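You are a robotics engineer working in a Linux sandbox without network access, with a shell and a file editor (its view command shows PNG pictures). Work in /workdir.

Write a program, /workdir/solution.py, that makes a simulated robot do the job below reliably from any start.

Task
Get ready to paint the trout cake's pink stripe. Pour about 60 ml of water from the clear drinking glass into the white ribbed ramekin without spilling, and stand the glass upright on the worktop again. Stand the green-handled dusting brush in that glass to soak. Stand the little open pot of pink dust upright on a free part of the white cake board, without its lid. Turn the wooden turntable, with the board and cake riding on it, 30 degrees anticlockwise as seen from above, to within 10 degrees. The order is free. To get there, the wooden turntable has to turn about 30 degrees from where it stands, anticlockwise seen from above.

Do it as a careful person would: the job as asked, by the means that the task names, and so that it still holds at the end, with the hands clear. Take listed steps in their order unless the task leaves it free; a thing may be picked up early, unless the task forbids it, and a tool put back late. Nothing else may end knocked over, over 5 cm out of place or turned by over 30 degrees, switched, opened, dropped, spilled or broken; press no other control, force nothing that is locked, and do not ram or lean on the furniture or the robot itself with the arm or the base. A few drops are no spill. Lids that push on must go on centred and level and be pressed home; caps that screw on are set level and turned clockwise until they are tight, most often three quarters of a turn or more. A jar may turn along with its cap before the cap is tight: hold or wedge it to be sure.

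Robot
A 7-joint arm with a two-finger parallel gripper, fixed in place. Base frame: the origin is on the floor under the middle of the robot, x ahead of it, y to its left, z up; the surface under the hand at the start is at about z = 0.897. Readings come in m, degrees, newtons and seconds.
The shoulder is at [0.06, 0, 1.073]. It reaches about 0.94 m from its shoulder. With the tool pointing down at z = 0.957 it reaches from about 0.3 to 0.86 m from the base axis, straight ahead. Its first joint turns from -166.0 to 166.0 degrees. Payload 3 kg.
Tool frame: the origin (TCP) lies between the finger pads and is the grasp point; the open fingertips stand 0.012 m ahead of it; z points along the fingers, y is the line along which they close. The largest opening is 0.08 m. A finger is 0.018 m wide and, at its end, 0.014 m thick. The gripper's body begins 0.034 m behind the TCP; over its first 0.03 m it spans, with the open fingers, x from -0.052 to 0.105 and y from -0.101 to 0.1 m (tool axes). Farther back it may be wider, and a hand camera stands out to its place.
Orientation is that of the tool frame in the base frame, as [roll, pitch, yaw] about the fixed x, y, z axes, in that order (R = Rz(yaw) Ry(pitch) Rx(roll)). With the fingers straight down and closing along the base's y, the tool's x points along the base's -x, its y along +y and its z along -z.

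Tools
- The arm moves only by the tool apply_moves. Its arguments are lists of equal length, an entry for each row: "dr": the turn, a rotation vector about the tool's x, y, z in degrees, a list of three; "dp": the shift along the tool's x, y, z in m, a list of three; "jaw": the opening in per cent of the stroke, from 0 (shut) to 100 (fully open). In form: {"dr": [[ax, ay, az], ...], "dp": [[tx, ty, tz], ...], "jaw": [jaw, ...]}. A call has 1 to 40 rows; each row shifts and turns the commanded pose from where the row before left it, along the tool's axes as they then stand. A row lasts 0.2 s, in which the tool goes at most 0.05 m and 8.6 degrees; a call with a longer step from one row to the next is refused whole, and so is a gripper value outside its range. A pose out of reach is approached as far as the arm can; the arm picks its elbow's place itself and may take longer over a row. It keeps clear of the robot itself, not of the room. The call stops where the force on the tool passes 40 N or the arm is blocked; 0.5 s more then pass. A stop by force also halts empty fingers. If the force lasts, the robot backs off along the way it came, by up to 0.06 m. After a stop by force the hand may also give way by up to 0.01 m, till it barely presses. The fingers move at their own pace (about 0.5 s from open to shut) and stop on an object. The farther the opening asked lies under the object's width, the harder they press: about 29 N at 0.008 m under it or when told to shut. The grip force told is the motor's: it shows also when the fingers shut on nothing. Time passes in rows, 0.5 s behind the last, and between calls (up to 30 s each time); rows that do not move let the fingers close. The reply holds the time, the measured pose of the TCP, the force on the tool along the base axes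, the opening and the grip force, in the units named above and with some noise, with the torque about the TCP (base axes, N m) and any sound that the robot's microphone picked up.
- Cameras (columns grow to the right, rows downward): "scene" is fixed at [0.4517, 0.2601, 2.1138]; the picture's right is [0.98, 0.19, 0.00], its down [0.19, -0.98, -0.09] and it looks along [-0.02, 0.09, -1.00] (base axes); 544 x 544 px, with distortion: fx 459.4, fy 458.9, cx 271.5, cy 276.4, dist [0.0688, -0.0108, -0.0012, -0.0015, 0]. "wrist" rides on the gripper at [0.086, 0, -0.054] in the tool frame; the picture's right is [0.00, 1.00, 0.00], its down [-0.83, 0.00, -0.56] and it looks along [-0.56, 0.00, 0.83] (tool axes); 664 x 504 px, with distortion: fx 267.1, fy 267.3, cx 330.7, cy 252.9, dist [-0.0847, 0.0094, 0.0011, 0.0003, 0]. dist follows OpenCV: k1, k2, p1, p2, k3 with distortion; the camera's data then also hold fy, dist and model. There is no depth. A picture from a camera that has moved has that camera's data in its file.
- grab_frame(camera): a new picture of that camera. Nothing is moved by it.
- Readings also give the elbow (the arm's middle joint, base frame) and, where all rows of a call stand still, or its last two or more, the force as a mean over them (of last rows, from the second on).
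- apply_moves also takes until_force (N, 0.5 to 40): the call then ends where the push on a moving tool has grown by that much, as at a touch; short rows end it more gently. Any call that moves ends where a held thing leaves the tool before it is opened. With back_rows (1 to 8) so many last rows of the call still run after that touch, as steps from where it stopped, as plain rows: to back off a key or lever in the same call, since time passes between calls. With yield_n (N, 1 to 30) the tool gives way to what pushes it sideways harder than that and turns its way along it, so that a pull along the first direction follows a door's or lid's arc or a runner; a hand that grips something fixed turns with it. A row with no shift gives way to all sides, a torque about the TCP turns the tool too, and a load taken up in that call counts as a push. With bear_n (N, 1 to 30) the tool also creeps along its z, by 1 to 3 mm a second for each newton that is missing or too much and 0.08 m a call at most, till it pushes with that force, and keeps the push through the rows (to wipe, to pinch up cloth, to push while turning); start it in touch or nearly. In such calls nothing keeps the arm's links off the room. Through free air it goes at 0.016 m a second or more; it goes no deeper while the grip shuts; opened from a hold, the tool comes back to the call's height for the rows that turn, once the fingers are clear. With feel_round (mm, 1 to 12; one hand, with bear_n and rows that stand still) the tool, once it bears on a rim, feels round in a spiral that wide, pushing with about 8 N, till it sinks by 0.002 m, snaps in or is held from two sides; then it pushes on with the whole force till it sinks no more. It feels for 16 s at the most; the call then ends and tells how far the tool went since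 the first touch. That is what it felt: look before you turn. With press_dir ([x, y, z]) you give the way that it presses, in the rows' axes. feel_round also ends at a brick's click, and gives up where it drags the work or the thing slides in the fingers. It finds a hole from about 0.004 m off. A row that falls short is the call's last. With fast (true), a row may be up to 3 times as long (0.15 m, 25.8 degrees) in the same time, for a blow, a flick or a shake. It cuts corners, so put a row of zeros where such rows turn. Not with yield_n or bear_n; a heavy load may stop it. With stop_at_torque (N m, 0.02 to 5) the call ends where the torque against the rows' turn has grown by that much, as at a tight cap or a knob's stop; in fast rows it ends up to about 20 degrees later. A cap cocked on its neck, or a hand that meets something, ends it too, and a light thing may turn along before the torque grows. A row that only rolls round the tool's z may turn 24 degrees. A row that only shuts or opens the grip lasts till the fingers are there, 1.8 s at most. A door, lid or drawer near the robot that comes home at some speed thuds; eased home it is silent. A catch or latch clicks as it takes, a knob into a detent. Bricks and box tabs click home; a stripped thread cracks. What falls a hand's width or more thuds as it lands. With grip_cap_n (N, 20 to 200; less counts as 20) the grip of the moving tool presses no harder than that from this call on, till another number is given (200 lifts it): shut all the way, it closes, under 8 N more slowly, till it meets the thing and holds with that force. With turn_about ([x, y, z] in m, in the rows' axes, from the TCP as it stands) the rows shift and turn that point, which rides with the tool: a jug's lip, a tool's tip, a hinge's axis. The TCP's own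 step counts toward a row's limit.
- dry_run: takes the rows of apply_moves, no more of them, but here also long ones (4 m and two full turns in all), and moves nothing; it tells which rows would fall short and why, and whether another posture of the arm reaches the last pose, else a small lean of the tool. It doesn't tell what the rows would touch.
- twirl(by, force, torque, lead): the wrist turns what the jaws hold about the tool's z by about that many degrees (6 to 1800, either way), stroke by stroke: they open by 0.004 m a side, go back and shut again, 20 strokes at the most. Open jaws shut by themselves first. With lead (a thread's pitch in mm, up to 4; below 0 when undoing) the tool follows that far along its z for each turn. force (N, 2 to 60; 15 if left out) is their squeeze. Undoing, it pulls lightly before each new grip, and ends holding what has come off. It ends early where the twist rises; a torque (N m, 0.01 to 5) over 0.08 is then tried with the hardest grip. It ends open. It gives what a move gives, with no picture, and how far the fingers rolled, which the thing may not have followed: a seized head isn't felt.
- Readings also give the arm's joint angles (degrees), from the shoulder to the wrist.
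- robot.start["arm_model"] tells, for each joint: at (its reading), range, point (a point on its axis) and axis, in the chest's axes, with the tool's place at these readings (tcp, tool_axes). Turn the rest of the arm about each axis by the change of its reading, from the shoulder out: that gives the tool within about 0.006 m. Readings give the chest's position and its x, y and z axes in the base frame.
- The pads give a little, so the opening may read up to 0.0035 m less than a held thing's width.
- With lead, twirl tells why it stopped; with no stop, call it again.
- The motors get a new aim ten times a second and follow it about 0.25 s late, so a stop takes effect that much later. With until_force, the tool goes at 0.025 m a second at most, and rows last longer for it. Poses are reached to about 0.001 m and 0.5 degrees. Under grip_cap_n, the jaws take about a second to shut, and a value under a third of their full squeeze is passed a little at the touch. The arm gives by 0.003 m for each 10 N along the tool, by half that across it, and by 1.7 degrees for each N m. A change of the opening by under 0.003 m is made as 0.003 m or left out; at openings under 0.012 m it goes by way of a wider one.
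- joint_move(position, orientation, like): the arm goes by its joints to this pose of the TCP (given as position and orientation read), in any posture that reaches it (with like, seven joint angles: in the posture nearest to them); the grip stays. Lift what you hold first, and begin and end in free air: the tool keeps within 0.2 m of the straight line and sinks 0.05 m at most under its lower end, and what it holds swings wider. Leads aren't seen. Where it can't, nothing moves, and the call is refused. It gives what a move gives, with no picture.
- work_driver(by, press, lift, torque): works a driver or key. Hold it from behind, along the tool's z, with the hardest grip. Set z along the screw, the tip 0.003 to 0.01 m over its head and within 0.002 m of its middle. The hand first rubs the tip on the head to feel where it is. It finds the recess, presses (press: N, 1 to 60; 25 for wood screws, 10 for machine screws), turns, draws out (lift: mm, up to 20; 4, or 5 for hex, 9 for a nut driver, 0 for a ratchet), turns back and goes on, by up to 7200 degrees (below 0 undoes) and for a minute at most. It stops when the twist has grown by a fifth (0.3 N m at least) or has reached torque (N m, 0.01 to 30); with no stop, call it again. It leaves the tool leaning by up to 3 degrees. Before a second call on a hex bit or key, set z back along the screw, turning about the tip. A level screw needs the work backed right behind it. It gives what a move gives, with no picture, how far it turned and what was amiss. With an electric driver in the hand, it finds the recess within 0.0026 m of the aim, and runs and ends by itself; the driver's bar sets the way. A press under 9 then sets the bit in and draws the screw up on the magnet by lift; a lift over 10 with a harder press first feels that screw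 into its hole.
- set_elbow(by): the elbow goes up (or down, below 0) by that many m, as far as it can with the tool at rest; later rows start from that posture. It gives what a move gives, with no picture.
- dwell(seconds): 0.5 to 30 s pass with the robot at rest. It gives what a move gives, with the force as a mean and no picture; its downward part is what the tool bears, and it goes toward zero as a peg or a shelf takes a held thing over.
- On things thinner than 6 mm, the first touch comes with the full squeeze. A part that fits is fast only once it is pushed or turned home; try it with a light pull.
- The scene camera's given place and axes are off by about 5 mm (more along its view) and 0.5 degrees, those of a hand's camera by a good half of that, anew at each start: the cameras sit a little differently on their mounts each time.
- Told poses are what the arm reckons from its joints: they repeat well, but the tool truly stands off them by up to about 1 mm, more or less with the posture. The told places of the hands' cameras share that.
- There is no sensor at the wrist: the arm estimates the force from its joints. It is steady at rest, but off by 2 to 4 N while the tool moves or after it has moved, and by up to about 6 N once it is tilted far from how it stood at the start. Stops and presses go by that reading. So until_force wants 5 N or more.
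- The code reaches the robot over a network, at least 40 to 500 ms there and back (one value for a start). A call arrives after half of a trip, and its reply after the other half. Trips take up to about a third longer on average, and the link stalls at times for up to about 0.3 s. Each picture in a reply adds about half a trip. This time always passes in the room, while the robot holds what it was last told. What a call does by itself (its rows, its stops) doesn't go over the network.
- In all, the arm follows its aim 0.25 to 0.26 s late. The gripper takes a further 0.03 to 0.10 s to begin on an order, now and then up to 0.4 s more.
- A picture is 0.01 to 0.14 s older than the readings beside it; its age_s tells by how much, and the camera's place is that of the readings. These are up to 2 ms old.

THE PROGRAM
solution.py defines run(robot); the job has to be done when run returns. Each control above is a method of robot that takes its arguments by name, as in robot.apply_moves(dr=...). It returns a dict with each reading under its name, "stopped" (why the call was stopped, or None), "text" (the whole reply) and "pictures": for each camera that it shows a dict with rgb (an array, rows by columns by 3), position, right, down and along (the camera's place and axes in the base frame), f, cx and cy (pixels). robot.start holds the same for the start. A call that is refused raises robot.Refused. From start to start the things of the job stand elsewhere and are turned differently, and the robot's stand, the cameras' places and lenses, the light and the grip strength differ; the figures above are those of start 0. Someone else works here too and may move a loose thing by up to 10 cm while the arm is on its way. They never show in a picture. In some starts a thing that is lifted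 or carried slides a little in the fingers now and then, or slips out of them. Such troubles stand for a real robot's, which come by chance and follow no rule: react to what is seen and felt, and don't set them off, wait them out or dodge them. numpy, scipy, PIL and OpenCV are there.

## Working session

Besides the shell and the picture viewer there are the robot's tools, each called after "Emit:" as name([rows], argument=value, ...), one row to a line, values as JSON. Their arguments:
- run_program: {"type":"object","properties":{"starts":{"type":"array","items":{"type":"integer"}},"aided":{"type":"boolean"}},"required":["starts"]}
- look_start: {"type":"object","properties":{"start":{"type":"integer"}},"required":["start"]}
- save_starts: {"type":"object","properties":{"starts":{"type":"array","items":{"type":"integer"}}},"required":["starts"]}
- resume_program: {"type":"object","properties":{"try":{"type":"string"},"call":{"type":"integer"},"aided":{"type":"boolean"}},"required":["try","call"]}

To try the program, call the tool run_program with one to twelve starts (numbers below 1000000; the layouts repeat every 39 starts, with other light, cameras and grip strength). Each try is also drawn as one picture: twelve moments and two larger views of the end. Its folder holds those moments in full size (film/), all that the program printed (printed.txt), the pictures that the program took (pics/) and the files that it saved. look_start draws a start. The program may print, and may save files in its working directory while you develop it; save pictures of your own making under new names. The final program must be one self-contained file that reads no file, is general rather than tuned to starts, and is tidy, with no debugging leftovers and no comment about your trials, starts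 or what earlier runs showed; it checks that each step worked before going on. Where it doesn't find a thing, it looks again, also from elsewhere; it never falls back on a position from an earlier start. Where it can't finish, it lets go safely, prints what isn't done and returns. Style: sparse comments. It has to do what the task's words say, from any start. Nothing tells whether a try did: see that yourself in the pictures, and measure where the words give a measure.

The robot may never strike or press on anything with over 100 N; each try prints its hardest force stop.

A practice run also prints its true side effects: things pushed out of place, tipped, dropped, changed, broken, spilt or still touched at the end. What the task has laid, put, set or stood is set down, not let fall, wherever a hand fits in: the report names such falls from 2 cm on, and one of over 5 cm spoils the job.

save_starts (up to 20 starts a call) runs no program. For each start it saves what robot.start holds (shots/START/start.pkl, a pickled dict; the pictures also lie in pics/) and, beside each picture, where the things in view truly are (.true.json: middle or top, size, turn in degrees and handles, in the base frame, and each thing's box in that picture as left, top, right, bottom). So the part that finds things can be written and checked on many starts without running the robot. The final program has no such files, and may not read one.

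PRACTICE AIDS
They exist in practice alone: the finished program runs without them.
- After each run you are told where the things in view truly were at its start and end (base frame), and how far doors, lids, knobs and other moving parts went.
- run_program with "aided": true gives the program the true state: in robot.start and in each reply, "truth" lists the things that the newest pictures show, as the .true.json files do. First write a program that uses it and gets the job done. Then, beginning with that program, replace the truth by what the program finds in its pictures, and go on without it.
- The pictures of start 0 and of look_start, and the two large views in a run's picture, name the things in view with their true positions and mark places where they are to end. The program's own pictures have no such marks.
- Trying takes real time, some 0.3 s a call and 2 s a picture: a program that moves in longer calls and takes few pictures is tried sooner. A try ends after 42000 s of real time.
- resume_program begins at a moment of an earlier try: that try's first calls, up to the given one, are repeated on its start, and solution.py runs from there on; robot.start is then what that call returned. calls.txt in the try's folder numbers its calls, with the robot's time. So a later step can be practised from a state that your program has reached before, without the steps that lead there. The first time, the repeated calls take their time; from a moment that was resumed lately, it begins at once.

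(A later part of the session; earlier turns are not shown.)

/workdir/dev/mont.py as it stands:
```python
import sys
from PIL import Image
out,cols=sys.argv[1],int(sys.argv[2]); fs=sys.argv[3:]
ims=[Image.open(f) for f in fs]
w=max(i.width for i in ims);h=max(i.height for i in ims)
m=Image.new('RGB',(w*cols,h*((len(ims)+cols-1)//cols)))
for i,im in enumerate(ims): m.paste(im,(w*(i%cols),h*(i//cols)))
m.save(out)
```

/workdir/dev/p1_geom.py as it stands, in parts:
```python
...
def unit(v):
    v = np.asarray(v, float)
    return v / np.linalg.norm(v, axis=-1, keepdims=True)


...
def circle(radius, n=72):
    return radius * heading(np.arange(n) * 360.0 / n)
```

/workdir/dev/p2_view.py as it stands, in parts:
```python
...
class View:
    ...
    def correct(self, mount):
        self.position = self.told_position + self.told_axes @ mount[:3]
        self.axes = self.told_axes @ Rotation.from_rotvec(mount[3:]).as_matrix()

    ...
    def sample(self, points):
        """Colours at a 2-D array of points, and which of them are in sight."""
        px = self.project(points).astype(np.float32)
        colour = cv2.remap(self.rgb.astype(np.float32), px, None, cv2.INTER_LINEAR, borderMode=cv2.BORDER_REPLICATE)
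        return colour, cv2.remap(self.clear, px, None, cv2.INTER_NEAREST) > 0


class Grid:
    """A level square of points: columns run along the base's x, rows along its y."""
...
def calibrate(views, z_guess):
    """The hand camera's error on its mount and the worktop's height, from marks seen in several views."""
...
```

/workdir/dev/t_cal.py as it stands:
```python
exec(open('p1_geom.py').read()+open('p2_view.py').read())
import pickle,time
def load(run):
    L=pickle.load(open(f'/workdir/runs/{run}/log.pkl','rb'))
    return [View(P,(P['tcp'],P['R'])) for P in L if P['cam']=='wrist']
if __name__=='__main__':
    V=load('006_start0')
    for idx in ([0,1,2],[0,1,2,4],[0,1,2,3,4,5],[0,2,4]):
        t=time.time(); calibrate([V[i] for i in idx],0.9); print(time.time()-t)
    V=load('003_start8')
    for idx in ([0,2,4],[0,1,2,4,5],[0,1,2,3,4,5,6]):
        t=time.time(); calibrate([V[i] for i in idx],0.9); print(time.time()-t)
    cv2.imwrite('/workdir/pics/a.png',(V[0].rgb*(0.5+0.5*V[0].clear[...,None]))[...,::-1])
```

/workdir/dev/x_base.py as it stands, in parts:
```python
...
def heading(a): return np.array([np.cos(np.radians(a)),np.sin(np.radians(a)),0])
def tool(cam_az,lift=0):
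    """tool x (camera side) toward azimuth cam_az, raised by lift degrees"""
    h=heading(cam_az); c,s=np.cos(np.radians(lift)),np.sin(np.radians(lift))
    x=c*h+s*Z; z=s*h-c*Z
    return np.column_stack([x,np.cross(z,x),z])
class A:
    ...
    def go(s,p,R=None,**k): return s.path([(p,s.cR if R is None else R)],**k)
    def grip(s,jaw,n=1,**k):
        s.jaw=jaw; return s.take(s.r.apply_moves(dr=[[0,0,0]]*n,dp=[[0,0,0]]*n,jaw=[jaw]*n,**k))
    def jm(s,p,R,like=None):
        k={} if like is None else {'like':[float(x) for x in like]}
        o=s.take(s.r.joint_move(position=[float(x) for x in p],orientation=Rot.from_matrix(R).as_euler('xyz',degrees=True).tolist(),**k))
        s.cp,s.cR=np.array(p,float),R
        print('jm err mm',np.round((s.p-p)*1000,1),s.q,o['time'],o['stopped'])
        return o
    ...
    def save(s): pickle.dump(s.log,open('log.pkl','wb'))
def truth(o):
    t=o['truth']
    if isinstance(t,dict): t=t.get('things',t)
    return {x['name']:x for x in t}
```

View /workdir/pics/a.png

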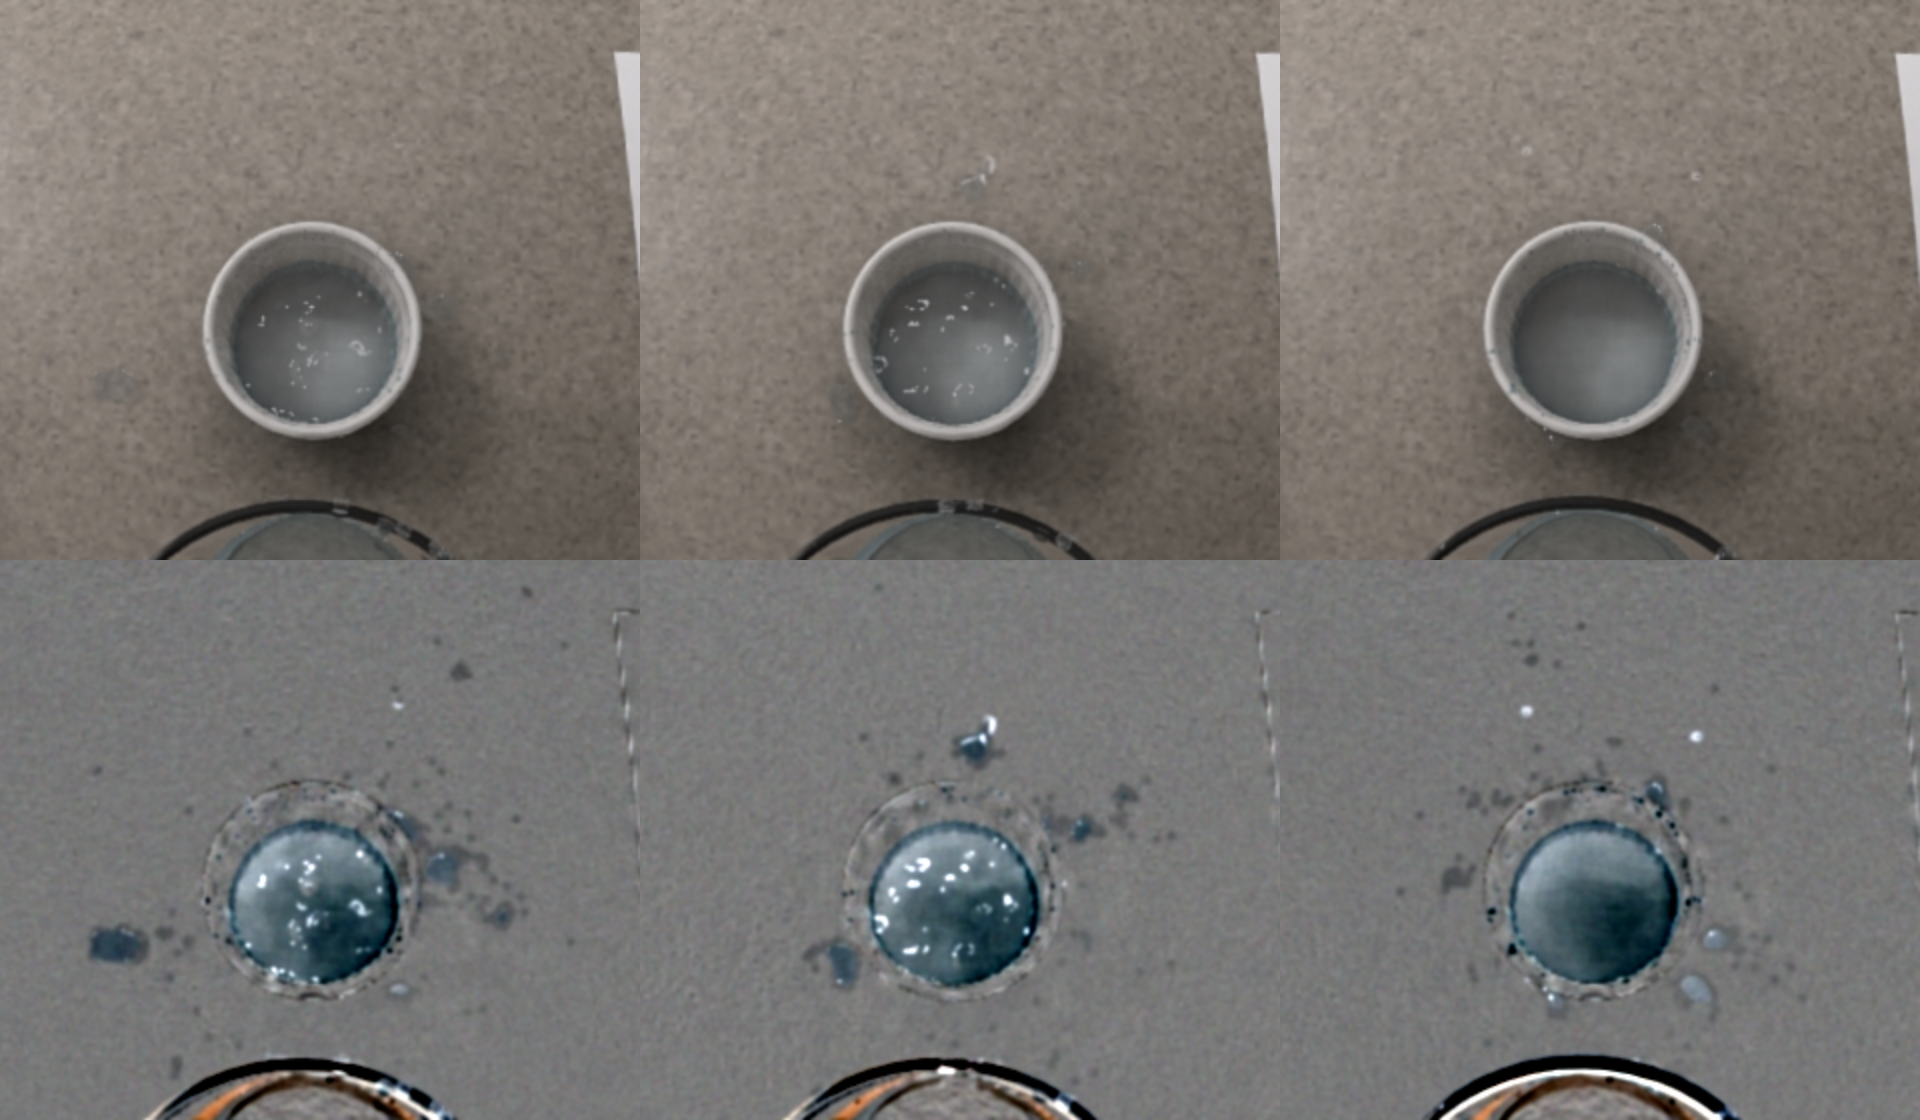

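```bash
cd /workdir && cat > dev/e7.py <<'E'
def run(robot):
    a=A(robot)
    T=truth(robot.start)
    zt=T['water glass']['foot_top_z'][0]
    azof=lambda g:np.degrees(np.arctan2(g[1],g[0]-0.06))
    def aim(t,d,R): return t-R@np.array([-0.56,0,0.83])*d-R@np.array([0.086,0,-0.054]),R
    def pic(n): a.grip(a.jaw); return a.pic(name=n)
    g=np.array(T['water glass']['centre']); g[2]=zt
    b=np.array(T['dusting brush']['centre']); by=T['dusting brush']['yaw']+90
    p=np.array(T['pink dust pot']['centre'])
    o=np.array(T['wooden turntable']['pivot'])
    w=o-heading(azof(o))*0.1
    a.jm(*aim(w,0.42,tool(azof(w)+180,15))); pic('board')
    a.jm(*aim(g,0.38,tool(azof(g)+180,10))); pic('cal')
    a.jm(*aim(g,0.38,tool(azof(g)+270,10))); pic('cal')
    a.jm(*aim(g,0.38,tool(azof(g),34)),[azof(g),0,0,130,0,20,-180]); pic('cal')
    a.go(*aim(p,0.25,tool(azof(p),45))); pic('pot')
    a.go(*aim(p,0.17,tool(azof(p),34))); pic('pot')
    a.go(p+Z*0.003); pic('pot')
    r=a.grip(0,3,grip_cap_n=20); print(r['grip_width'],r['gripper_force'])
    a.go(p+Z*0.08); print(truth(pic('potheld')).get('pink dust pot'))
    a.go(p+Z*0.0035,v=0.01); a.grip(60,3,grip_cap_n=200); a.go(p+Z*0.2-heading(azof(p))*0.1)
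    R=tool(by,12)
    G=b-heading(by)*0.025; G[2]=zt+0.0145
    a.jm(G+Z*0.22,R); pic('brush')
    a.grip(40); a.go(G+Z*0.08); pic('brush')
    a.go(G+Z*0.01); r=a.go(G-Z*0.004,v=0.001,until_force=5); print(r['position'],zt)
    a.go(a.p+Z*0.0012); pic('brush'); G=a.p.copy()
    r=a.grip(0,3); print(r['grip_width'],r['gripper_force'])
    a.go(G+Z*0.17,v=0.015); print(truth(pic('held')).get('dusting brush'))
    tip=b+heading(by)*0.1025+Z*0.003
    tt=R.T@(tip-G)
    R2=tool(azof(g)+180,12-62); h=heading(azof(g))
    P=lambda s,z:g+h*s+Z*z-R2@tt
    a.go(P(0,0.11),R2,v=0.015,w=4); print(truth(pic('held')).get('dusting brush'))
    a.go(P(0,0.08),v=0.01); a.go(P(-0.015,0.015),v=0.005); r=pic('in'); print(truth(r).get('dusting brush'))
    a.grip(35,5); a.go(a.p-R2[:,2]*0.06+Z*0.02,v=0.01); pic('out'); a.go(a.p+Z*0.15); pic('out')
    a.go(*aim(g+Z*0.07,0.33,tool(azof(g)+180,0))); print(truth(pic('out')).get('dusting brush')); a.pic('scene')
    a.save()
    print('.'*1500)
E
cat dev/x_base.py dev/e7.py > solution.py
```

```text
(no output)
```

Emit:
run_program(starts=[5], aided=true)

```text
start 5: the program ran to its end; ended at 88 s after 62 calls; force stops 0; side effects: none; picture: runs/012_start5/film.png
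truly, at the start (base frame, m): water glass middle [0.566, 0.069, 0.94], turned 130.0 degrees; ramekin middle [0.763, 0.256, 0.926], turned -136.0 degrees; dusting brush middle [0.479, 0.168, 0.909], turned 43.0 degrees; pink dust pot middle [0.815, -0.14, 0.917], turned -100.0 degrees; cake board middle [0.498, 0.534, 0.945], turned 155.0 degrees; wooden turntable middle [0.449, 0.519, 0.93], turned to -0.0 degrees (shut 0.0, open 360.0); green pot lid middle [0.501, 0.381, 0.953], turned 151.0 degrees; blue dust pot middle [0.644, 0.347, 0.965], turned 97.0 degrees; green dust pot middle [0.56, 0.388, 0.965], turned 71.0 degrees; flat brush middle [0.7, 0.044, 0.906], turned -45.0 degrees; blue pot lid middle [0.634, 0.4, 0.953], turned 150.0 degrees
truly, at the end (base frame, m): water glass middle [0.567, 0.066, 0.94], turned 132.0 degrees; ramekin middle [0.763, 0.256, 0.926], turned -136.0 degrees; dusting brush middle [0.604, 0.075, 0.998], turned 95.0 degrees; pink dust pot middle [0.816, -0.14, 0.917], turned -100.0 degrees; cake board middle [0.498, 0.534, 0.945], turned 155.0 degrees; wooden turntable middle [0.449, 0.519, 0.93], turned to -0.0 degrees (shut 0.0, open 360.0); flat brush middle [0.7, 0.043, 0.906], turned -45.0 degrees; pink pot lid middle [0.72, -0.005, 0.906], turned 130.0 degrees; green pot lid middle [0.501, 0.381, 0.953], turned 151.0 degrees; blue dust pot middle [0.644, 0.347, 0.965], turned 97.0 degrees; green dust pot middle [0.56, 0.388, 0.965], turned 71.0 degrees
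truly, parts that move: wooden turntable turns from 0 (shut) to 360 (open) degrees: -0 at the start, -0 to -0 on the way, -0 at the end
3.3  40.3 140.3  54.6   1.1 -43.9] [0.2, -0.6, -1.1] 0.009
{'name': 'dusting brush', 'centre': [0.616, 0.076, 1.102], 'size': [0.021, 0.02, 0.205], 'yaw': 98.0, 'tilt': 31, 'foot_top_z': [1.009, 1.195]}
err mm [-0.4 -0.2 -0.3] deg 0.40 [-16.5  -8.   34.1 139.6  65.4  -4.7 -55.5] [0.4, -2.0, 1.7] 0.009
err mm [ 0.5  0.2 -1.2] deg 0.38 [ -76.9   -7.5   92.2  129.7  134.3   -1.1 -123.5] [0.9, -0.1, 0.6] 0.009
{'name': 'dusting brush', 'centre': [0.602, 0.074, 1.007], 'size': [0.021, 0.02, 0.205], 'yaw': 98.0, 'tilt': 31, 'foot_top_z': [0.914, 1.099]}
err mm [0.3 0.3 0.1] deg 0.13 [ -9.  -16.7  29.1 146.2  86.7  -3.4 -73.3] [-0.4, -1.1, 0.2] 0.028
err mm [ 1.  -0.3 -0.5] deg 0.39 [-30.4 -37.7  35.8 141.2  49.2  26.1 -34.8] [-0.9, -1.5, -0.2] 0.028
err mm [ 0.5 -0.4 -0.3] deg 0.19 [-40.  -35.2  36.7 126.9  20.4  83.1 -18.9] [-0.9, -0.1, 2.0] 0.028
{'name': 'dusting brush', 'centre': [0.604, 0.075, 0.998], 'size': [0.021, 0.02, 0.205], 'yaw': 95.0, 'tilt': 36, 'foot_top_z': [0.909, 1.088]}
.................................................................................................................................................................................................................................................................................................................................................................................................................................................................................................................................................................................................................................................................................................................................................................................................................................................................................................................................................................................................................................................................................................................................................................................................................................................................................................................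...........................................................................................................................................................................................................................................
```

```bash
cd /workdir/runs/012_start5; grep -v '^\.\.\.' printed.txt | cut -c1-150 | head -26; cd pics; f=($(ls *wrist.png)); python3 /workdir/dev/mont.py /workdir/pics/a.png 3 ${f[1]} ${f[5]} ${f[6]} ${f[8]} ${f[9]} ${f[11]} ${f[13]} ${f[14]} ${f[17]}
```

```text
jm err mm [ 0.9 -1.4 -0.5] [ 28.9  -3.9  23.   94.9   1.2 103.6  -1.3] 2.1 None
jm err mm [-0.   0.9  0.4] [ 7.600e+00 -1.680e+01  2.000e-01  1.186e+02  2.000e-01  8.810e+01
  1.000e-01] 6.5 None
jm err mm [-0.   0.2 -0.3] [ 12.2  -9.2  -9.  113.1 -11.9  75.4 -91.6] 11.5 None
jm err mm [-0.2 -0.4 -0. ] [  17.1  -34.    -8.8  145.8   -9.2   33.9 -173.6] 15.6 None
err mm [-0.3  0.5  0.4] deg 0.28 [   1.7   14.6  -10.1  119.7   19.9    1.1 -196.6] [0.6, -2.2, 1.4] 0.08
err mm [0.3 0.3 0.1] deg 0.10 [   0.    24.9  -10.2  109.6   13.5   12.  -189.7] [1.1, -0.8, 0.2] 0.08
err mm [0.2 0.2 1. ] deg 0.20 [  -4.1   38.3   -6.    99.3   13.9    8.6 -190.2] [-0.3, -0.3, 0.2] 0.08
0.0284 17.9
err mm [ 0.  -0.2  0.3] deg 0.10 [  -0.7   31.1  -10.3   99.1   13.6   16.4 -189.3] [0.2, -0.9, 0.3] 0.0284
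{'name': 'pink dust pot', 'centre': [0.816, -0.14, 0.994], 'size': [0.029, 0.029, 0.028], 'yaw': -100.0, 'tilt': 0, 'foot_top_z': [0.98, 1.009]}
err mm [ 0.2 -0.1  0.1] deg 0.20 [  -4.    38.3   -6.1   99.3   14.1    8.6 -190.3] [-0.7, -2.0, 1.3] 0.0284
err mm [-0.2  0.1  0.4] deg 0.20 [   4.2    5.6  -14.9  117.7    3.1   22.8 -182.2] [0.6, -0.1, -0.9] 0.0476
jm err mm [-0.  -0.  -0.4] [-54.8 -30.4  58.1 121.6  33.9  86.2  39. ] 44.8 None
err mm [ 0.4 -0.4  0.3] deg 0.00 [-61.9 -23.8  74.  134.6  36.7  65.   36.7] [-1.4, -1.7, 0.4] 0.0316
err mm [-0.1 -0.1  0. ] deg 0.00 [-78.3 -18.3  94.1 138.1  37.1  53.1  36.1] [-0.7, -1.5, 1.3] 0.0316
STOP stopped in row 15: the force on the tool changed by as much as was asked; the commanded pose now lies on the row's line, as far along as the tool
[0.4968, 0.1495, 0.9164] 0.903
err mm [-0.1 -0.2 -0.3] deg 0.00 [-81.9 -18.9  98.  138.3  38.4  51.9  35.1] [-0.6, -1.0, 1.3] 0.0316
0.009 36.2
err mm [-0.2 -0.4  0. ] deg 0.00 [-54.7 -28.3  61.4 127.2  34.3  78.6  38.4] [-0.6, -1.9, -0.2] 0.009
{'name': 'dusting brush', 'centre': [0.479, 0.168, 1.079], 'size': [0.021, 0.02, 0.205], 'yaw': 43.0, 'tilt': 93, 'foot_top_z': [1.064, 1.094]}
err mm [ 0.5 -0.8 -1.6] deg 0.38 [-25.7 -13.3  40.3 140.3  54.6   1.1 -43.9] [0.2, -0.6, -1.1] 0.009
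{'name': 'dusting brush', 'centre': [0.616, 0.076, 1.102], 'size': [0.021, 0.02, 0.205], 'yaw': 98.0, 'tilt': 31, 'foot_top_z': [1.009, 1.195]}
err mm [-0.4 -0.2 -0.3] deg 0.40 [-16.5  -8.   34.1 139.6  65.4  -4.7 -55.5] [0.4, -2.0, 1.7] 0.009
err mm [ 0.5  0.2 -1.2] deg 0.38 [ -76.9   -7.5   92.2  129.7  134.3   -1.1 -123.5] [0.9, -0.1, 0.6] 0.009
```

View /workdir/pics/a.png

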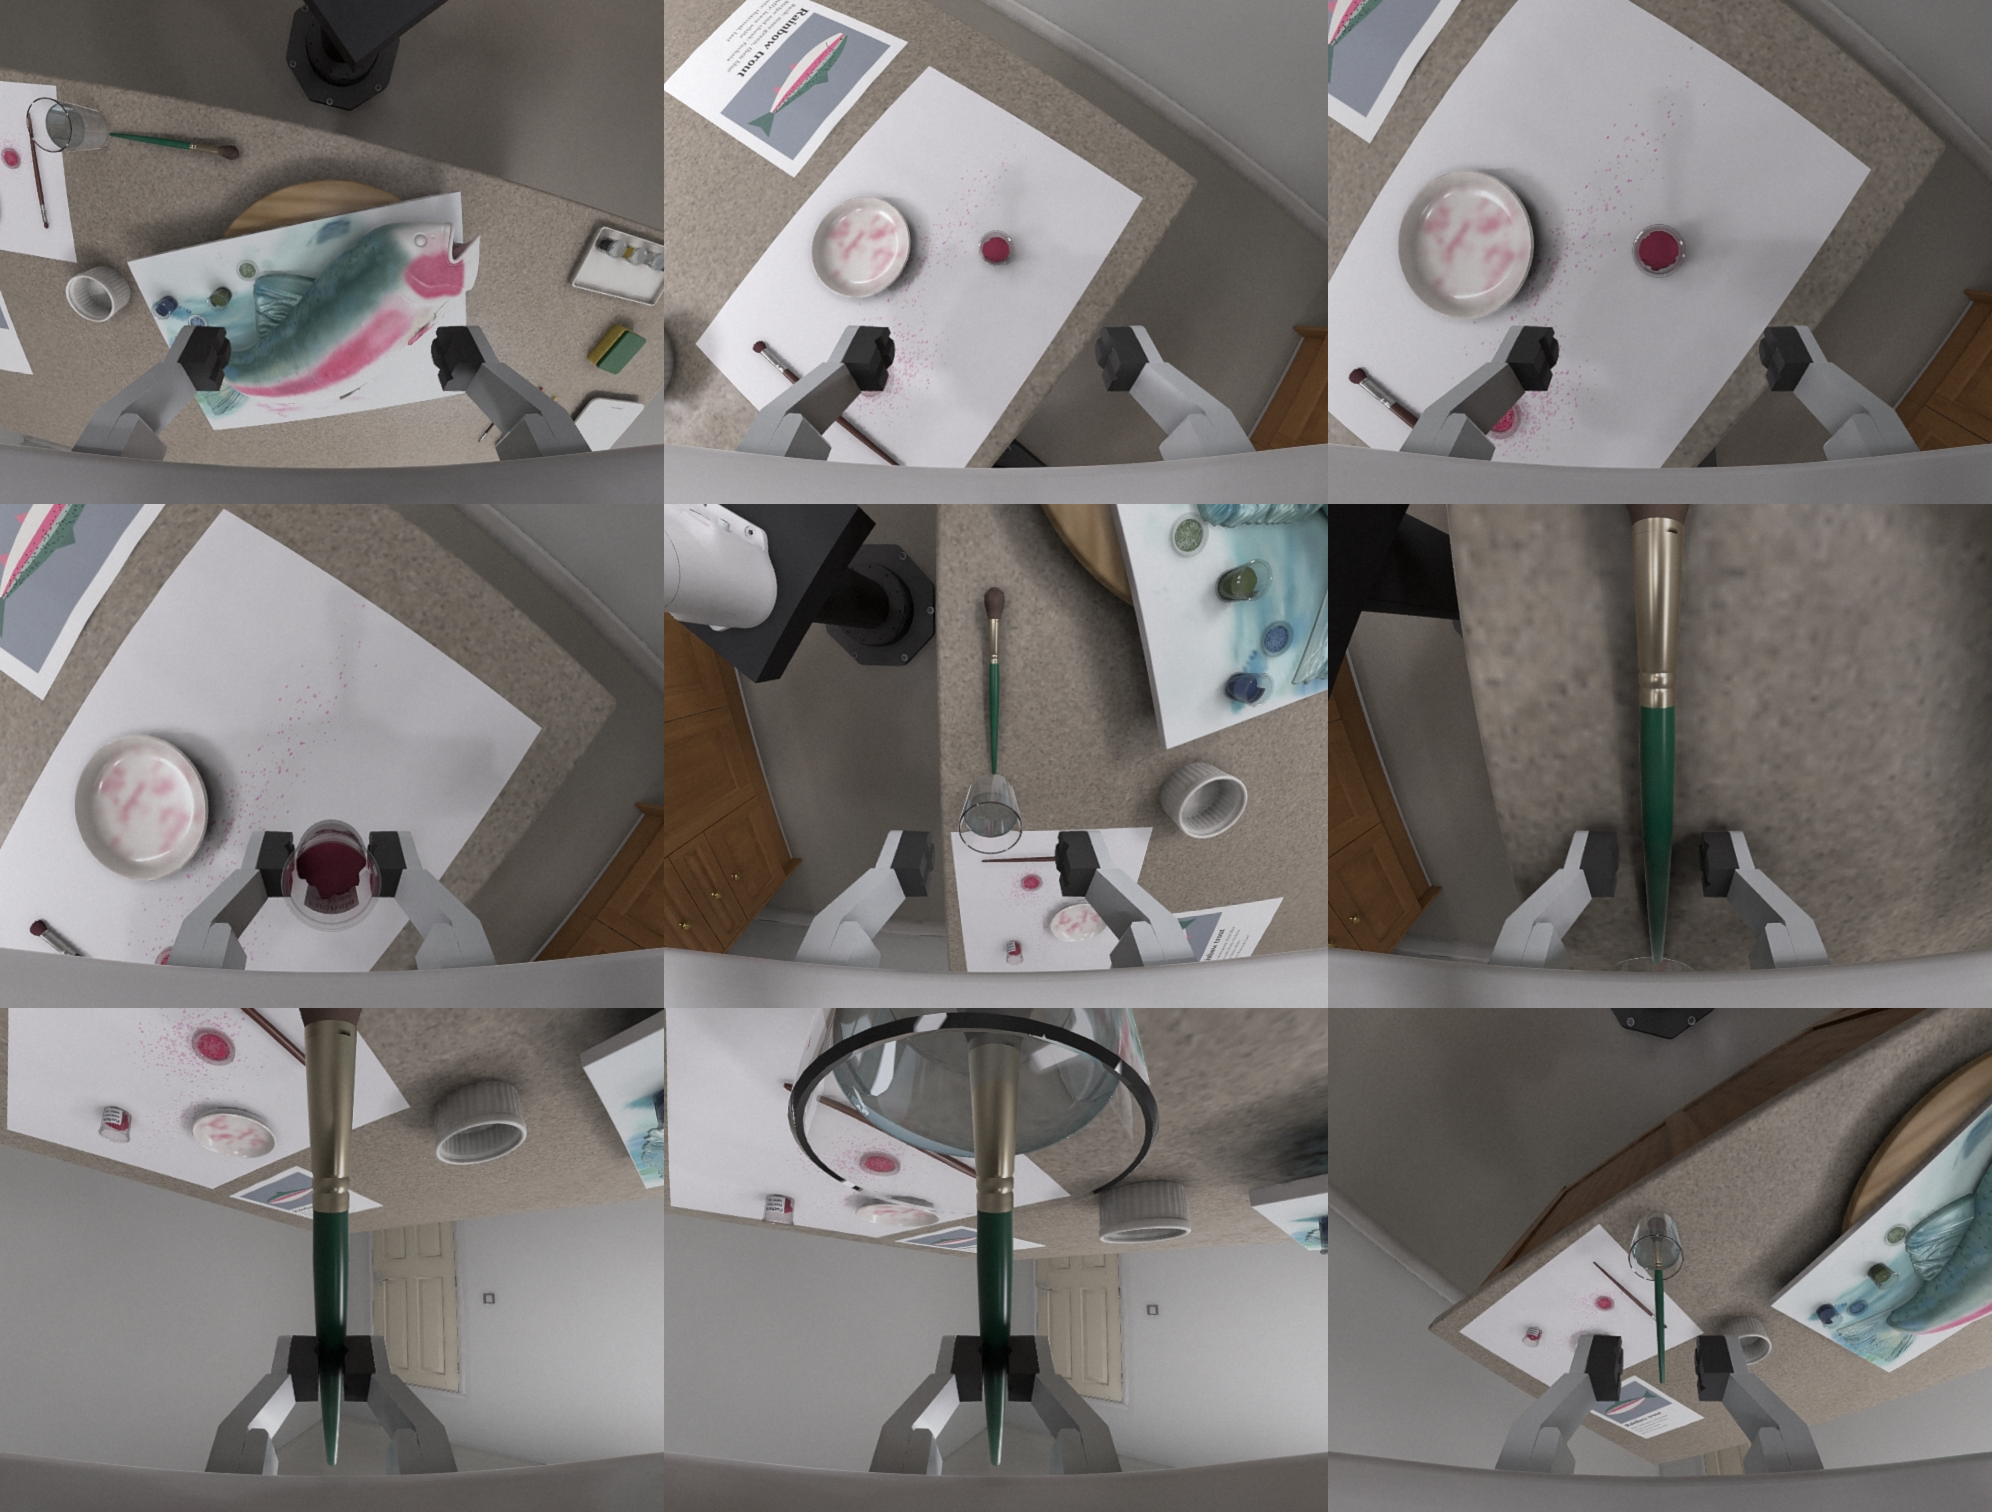

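```bash
cd /workdir/dev && cat > p4_kin.py <<'E'
# ---------------------------------------------------------------- the arm

class Kinematics:
    """The arm's model; every method works on a batch of postures."""

    def __init__(self, start):
        model = start["arm_model"]
        chest, axes = np.array(start["chest position"]), np.array(start["chest axes"])
        self.zero = np.array(model["at"])
        self.low, self.high = np.array(model["range"]).T
        self.points = chest + np.array(model["point"]) @ axes
        self.axes = unit(np.array(model["axis"]) @ axes)
        self.tcp = chest + np.array(model["tcp"]) @ axes
        self.tool = Rotation.from_matrix((np.array(model["tool_axes"]) @ axes).T).as_matrix()
        self.shoulder = self.points[1]

    def forward(self, q):
        R, shift = np.tile(np.eye(3), (len(q), 1, 1)), np.zeros((len(q), 3))
        points, axes = [], []
        for point, axis, angle in zip(self.points, self.axes, np.radians(q - self.zero).T):
            points.append(R @ point + shift)
            axes.append(R @ axis)
            R = R @ Rotation.from_rotvec(angle[:, None] * axis).as_matrix()
            shift = points[-1] - R @ point
        return R @ self.tcp + shift, R @ self.tool, np.stack(points, 1), np.stack(axes, 1)

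E
cat > t_kin.py <<'E'
exec(open('p1_geom.py').read()+open('p4_kin.py').read())
import pickle,re
for run,s in (('012_start5',5),('005_start0',0)):
    K=Kinematics(pickle.load(open(f'/workdir/shots/{s}/start.pkl','rb')))
    txt=open(f'/workdir/runs/{run}/printed.txt').read()
    prev=None
    for m in re.finditer(r'(jm )?err mm \[[^\]]*\] (?:deg \S+ )?\[([^\]]*)\]',txt):
        q=np.array(m.group(2).split(),float)
        def sw(q):
            p,R,P,A=K.forward(q[None]); S,E,W=P[0,1],P[0,3],P[0,4]; n=unit(W-S); e=E-S-n*((E-S)@n); u=unit(Z-n*n[2]); return np.degrees(np.arctan2(np.cross(u,e)@n,u@e)),E,W
        p,R,_,_=K.forward(q[None]); pred=''
        if prev is not None and not m.group(1):
            x=prev.copy()
            for i in range(400):
                p1,R1,P,A=K.forward(x[None]); e=np.r_[p[0]-p1[0],Rotation.from_matrix(R[0]@R1[0].T).as_rotvec()]
                J=np.vstack([np.cross(A[0],p1[0]-P[0]).T,A[0].T]); x=x+np.degrees(np.linalg.pinv(J)@e*0.03)
            pred='minnorm %5.1f %s'%(sw(x)[0],x.round())
        print(m.group(1) or '   ','sw %5.1f'%sw(q)[0],q.round(),sw(q)[2].round(2),pred)
        prev=q
E
python3 t_kin.py
```

```text
jm  sw  -2.0 [ 29.  -4.  23.  95.   1. 104.  -1.] [0.33 0.36 1.47] 
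jm  sw  -0.1 [  8. -17.   0. 119.   0.  88.   0.] [0.44 0.05 1.4 ] 
jm  sw   1.8 [ 12.  -9.  -9. 113. -12.  75. -92.] [0.48 0.02 1.39] 
jm  sw   6.5 [  17.  -34.   -9.  146.   -9.   34. -174.] [0.34 0.03 1.31] 
    sw  -2.6 [   2.   15.  -10.  120.   20.    1. -197.] [ 0.55 -0.07  1.15] minnorm  -3.5 [   6.   15.  -14.  119.   25.    2. -201.]
    sw  -4.3 [   0.   25.  -10.  110.   14.   12. -190.] [ 0.59 -0.08  1.12] minnorm  -5.6 [   3.   25.  -13.  109.   17.   12. -193.]
    sw  -3.7 [  -4.   38.   -6.   99.   14.    9. -190.] [ 0.63 -0.09  1.04] minnorm  -4.2 [  -3.   38.   -7.   99.   15.    9. -191.]
    sw  -5.3 [  -1.   31.  -10.   99.   14.   16. -189.] [ 0.63 -0.09  1.12] minnorm  -4.7 [  -2.   31.   -9.   99.   12.   16. -188.]
    sw  -3.8 [  -4.   38.   -6.   99.   14.    9. -190.] [ 0.63 -0.09  1.04] minnorm  -4.3 [  -3.   38.   -7.   99.   16.    9. -192.]
    sw  -1.5 [   4.    6.  -15.  118.    3.   23. -182.] [ 0.53 -0.08  1.24] minnorm  -1.5 [   4.    6.  -15.  118.    3.   23. -182.]
jm  sw -31.7 [-55. -30.  58. 122.  34.  86.  39.] [0.44 0.13 1.35] 
    sw -24.3 [-62. -24.  74. 135.  37.  65.  37.] [0.44 0.13 1.22] minnorm -23.9 [-62. -23.  74. 135.  36.  65.  37.]
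    sw -18.6 [-78. -18.  94. 138.  37.  53.  36.] [0.44 0.13 1.15] minnorm -19.0 [-78. -19.  94. 138.  38.  53.  36.]
    sw -19.0 [-82. -19.  98. 138.  38.  52.  35.] [0.44 0.13 1.13] minnorm -19.0 [-82. -19.  98. 138.  38.  52.  35.]
    sw -28.7 [-55. -28.  61. 127.  34.  79.  38.] [0.44 0.13 1.3 ] minnorm -29.6 [-56. -29.  62. 127.  35.  79.  38.]
    sw  -9.2 [-26. -13.  40. 140.  55.   1. -44.] [0.42 0.11 1.21] minnorm  -9.2 [-26. -13.  41. 140.  55.   1. -44.]
    sw  -4.7 [-16.  -8.  34. 140.  65.  -5. -56.] [0.42 0.12 1.19] minnorm  -4.8 [-17.  -8.  35. 140.  66.  -5. -56.]
    sw  -7.9 [ -77.   -8.   92.  130.  134.   -1. -124.] [0.47 0.13 1.2 ] minnorm  -8.9 [ -76.   -8.   91.  130.  132.   -0. -120.]
    sw  -8.6 [ -9. -17.  29. 146.  87.  -3. -73.] [0.38 0.13 1.21] minnorm -10.2 [-14. -18.  33. 146.  88.  -2. -74.]
    sw -27.3 [-30. -38.  36. 141.  49.  26. -35.] [0.35 0.09 1.32] minnorm -27.8 [-31. -38.  36. 141.  50.  26. -35.]
    sw -29.0 [-40. -35.  37. 127.  20.  83. -19.] [0.38 0.07 1.4 ] minnorm -29.4 [-40. -35.  37. 127.  21.  83. -19.]
jm  sw   8.7 [  27.  -38.  -12.  162.  -17.   22. -168.] [0.29 0.05 1.23] 
    sw   4.4 [  22.  -25.  -10.  168.  -22.    2. -164.] [0.3  0.05 1.14] minnorm   4.1 [  21.  -25.  -10.  168.  -21.    2. -165.]
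    sw  -1.5 [   4.  -12.    8.  169.  -22.  -13. -163.] [0.3  0.05 1.08] minnorm  -1.4 [   5.  -12.    7.  169.  -21.  -13. -164.]
    sw   8.4 [  27.  -32.  -15.  165.  -24.   12. -163.] [0.3  0.05 1.18] minnorm   7.8 [  26.  -32.  -14.  165.  -22.   12. -164.]
    sw   2.4 [   2.   12.   12.  118.  -50.   32. -100.] [0.54 0.1  1.19] minnorm   1.7 [   5.   11.    8.  118.  -49.   32. -101.]
    sw   4.8 [ -11.   13.   22.  122.   -9.   20. -129.] [0.53 0.08 1.16] minnorm   5.2 [ -13.   13.   23.  122.  -10.   20. -128.]
    sw   8.0 [ -21.   15.   32.  122.   10.   19. -144.] [0.53 0.07 1.15] minnorm   7.9 [ -21.   15.   32.  122.   10.   19. -144.]
    sw  11.8 [ -30.   18.   41.  121.   26.   21. -156.] [0.54 0.06 1.15] minnorm  11.8 [ -30.   18.   41.  121.   26.   21. -156.]
    sw  16.1 [ -39.   21.   49.  120.   37.   25. -165.] [0.55 0.05 1.15] minnorm  16.0 [ -39.   21.   49.  120.   37.   25. -165.]
    sw  20.2 [ -45.   25.   54.  119.   42.   28. -169.] [0.56 0.03 1.14] minnorm  19.2 [ -43.   24.   52.  119.   43.   28. -170.]
    sw   2.5 [   1.   12.   12.  118.  -50.   33. -100.] [0.54 0.11 1.19] minnorm   2.5 [   1.   12.   12.  118.  -50.   33. -100.]
    sw   7.4 [  26.  -31.  -13.  166.  -23.   11. -164.] [0.3  0.05 1.17] minnorm   7.1 [  25.  -31.  -13.  166.  -22.   11. -164.]
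    sw  -1.9 [   1.  -12.    9.  168.  -26.  -12. -159.] [0.3  0.04 1.08] minnorm  -1.8 [   2.  -12.    8.  169.  -24.  -12. -160.]
    sw   9.7 [  29.  -32.  -17.  165.  -28.   12. -160.] [0.3  0.04 1.18] minnorm   8.7 [  27.  -32.  -15.  165.  -25.   12. -162.]
    sw  -7.7 [  38.   15.  -30.  124.   24.   14. -198.] [0.53 0.08 1.14] minnorm  -7.2 [  36.   15.  -29.  124.   23.   14. -197.]
```

```bash
cd /workdir/dev && cat > t_meas.py <<'E'
from t_cal import *
V=load('012_start5')
m,z=calibrate(V[:4],0.9)
for v in V: v.correct(m)
np.set_printoptions(precision=4,suppress=True,linewidth=200)
b=np.array([0.479,0.168,0.909+0.003]); h=heading(133)
for i in (8,9):
    s=np.arange(-0.11,0.111,0.004); col,_=V[i].sample((b+s[:,None]*h)[None])
    print(' '.join('%d:%d,%d,%d'%(round(x*1000),*c) for x,c in zip(s,col[0]) if x<-0.09 or 0.015<x<0.036 or x>0.06))
for i in (0,3,4,5,6,8):
  for n,c in (('pot',[0.815,-0.14,z+0.012]),('lid',[0.72,-0.005,z+0.012])):
    g=Grid(c,0.03,0.0005); col,seen=V[i].sample(g.points); red=np.log((col[...,0]+8)/(col[...,1]+8))
    mk=(red>0.5)&seen
    if mk.any(): print(i,n,g.points[mk].mean(0),'r %.4f'%np.sqrt(mk.sum()*0.0005**2/np.pi),np.median(col[mk],0),np.median(col[0],0),V[i].position)
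o=np.array([0.449,0.519,z+0.036])
for a in (225,245,265):
    s=np.arange(0.195,0.225,0.003); col,_=V[0].sample((o+s[:,None]*heading(a))[None]); print(' '.join('%d:%d,%d,%d'%(round(x*1000),*c) for x,c in zip(s,col[0])))
o=np.array([0.763,0.256,z+0.046]); rs=np.arange(0.032,0.052,0.0015)
for i in (0,1,2,3):
    col,seen=V[i].sample(o+np.stack([circle(r) for r in rs])); print(seen.mean().round(1),' '.join('%.1f:%d'%(r*1000,c) for r,c in zip(rs,np.median(col.mean(-1),1))))
E
python3 t_meas.py
```

```text
DBG calib 1648 1559 0.11 [1.1 1.9 4.1] [-0.2   0.04 -0.1 ] 0.9016
-110:134,130,129 -106:132,129,127 -102:132,129,127 -98:66,77,69 -94:39,63,51 18:53,86,72 22:54,85,73 26:56,88,76 30:108,118,104 34:184,176,165 62:137,128,115 66:153,143,127 70:161,151,134 74:85,73,65 78:82,68,62 82:74,61,56 86:74,62,56 90:81,66,61 94:79,64,60 98:69,56,52 102:86,76,71 106:122,114,107 110:122,113,105
-110:107,103,101 -106:106,102,100 -102:97,94,91 -98:82,80,75 -94:34,55,46 18:35,66,54 22:37,67,55 26:34,66,53 30:106,101,89 34:155,146,135 62:127,117,105 66:136,128,116 70:143,135,123 74:82,67,62 78:77,63,59 82:72,61,55 86:57,47,42 90:64,52,48 94:58,47,43 98:55,45,41 102:89,77,74 106:112,103,98 110:113,107,100
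0 lid [0.7087 0.0032 0.9136] r 0.0116 [140.9551  67.4219  88.5918] [197.625  189.0625 197.625 ] [0.3082 0.3317 1.316 ]
3 pot [ 0.8168 -0.1414  0.9136] r 0.0090 [100.875   45.8047  60.8125] [161.0312 158.7871 163.2275] [0.5639 0.068  1.28  ]
3 lid [ 0.7146 -0.0032  0.9136] r 0.0111 [130.9521  63.1406  82.7812] [175.3916 165.5498 174.7334] [0.5639 0.068  1.28  ]
4 pot [ 0.8145 -0.1403  0.9136] r 0.0118 [113.75    46.4375  65.4395] [178.8418 176.7188 180.625 ] [ 0.7664 -0.1311  1.1598]
5 pot [ 0.8139 -0.1402  0.9136] r 0.0121 [89.373  34.0312 49.6494] [146.9219 144.75   149.75  ] [ 0.8129 -0.1401  1.0839]
6 pot [ 0.8125 -0.14    0.9136] r 0.0109 [62.0664 22.1377 33.0176] [112.8125 110.6094 113.627 ] [ 0.8532 -0.1472  1.01  ]
8 lid [0.7097 0.0014 0.9136] r 0.0114 [138.4043  66.6562  87.3545] [186.9609 180.957  187.5625] [0.4486 0.2011 1.2055]
195:113,95,76 198:109,91,73 201:107,89,69 204:107,89,69 207:100,84,65 210:75,66,57 213:68,64,60 216:74,67,64 219:71,66,64 222:71,67,63
195:130,107,86 198:128,107,83 201:125,103,80 204:119,98,76 207:101,84,63 210:75,66,58 213:68,62,57 216:74,68,64 219:74,69,64 222:75,70,64
195:117,97,73 198:119,97,73 201:117,96,73 204:119,99,75 207:101,86,68 210:67,59,52 213:76,69,64 216:78,72,67 219:81,76,70 222:83,78,71
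1.0 32.0:129 33.5:121 35.0:120 36.5:130 38.0:141 39.5:150 41.0:158 42.5:161 44.0:155 45.5:123 47.0:119 48.5:118 50.0:117 51.5:116
0.4 32.0:104 33.5:104 35.0:105 36.5:107 38.0:109 39.5:118 41.0:130 42.5:141 44.0:135 45.5:124 47.0:118 48.5:112 50.0:105 51.5:104
0.0 32.0:69 33.5:69 35.0:68 36.5:70 38.0:71 39.5:72 41.0:72 42.5:74 44.0:73 45.5:76 47.0:82 48.5:87 50.0:91 51.5:91
1.0 32.0:120 33.5:116 35.0:114 36.5:110 38.0:128 39.5:145 41.0:163 42.5:173 44.0:150 45.5:130 47.0:125 48.5:121 50.0:121 51.5:120
```

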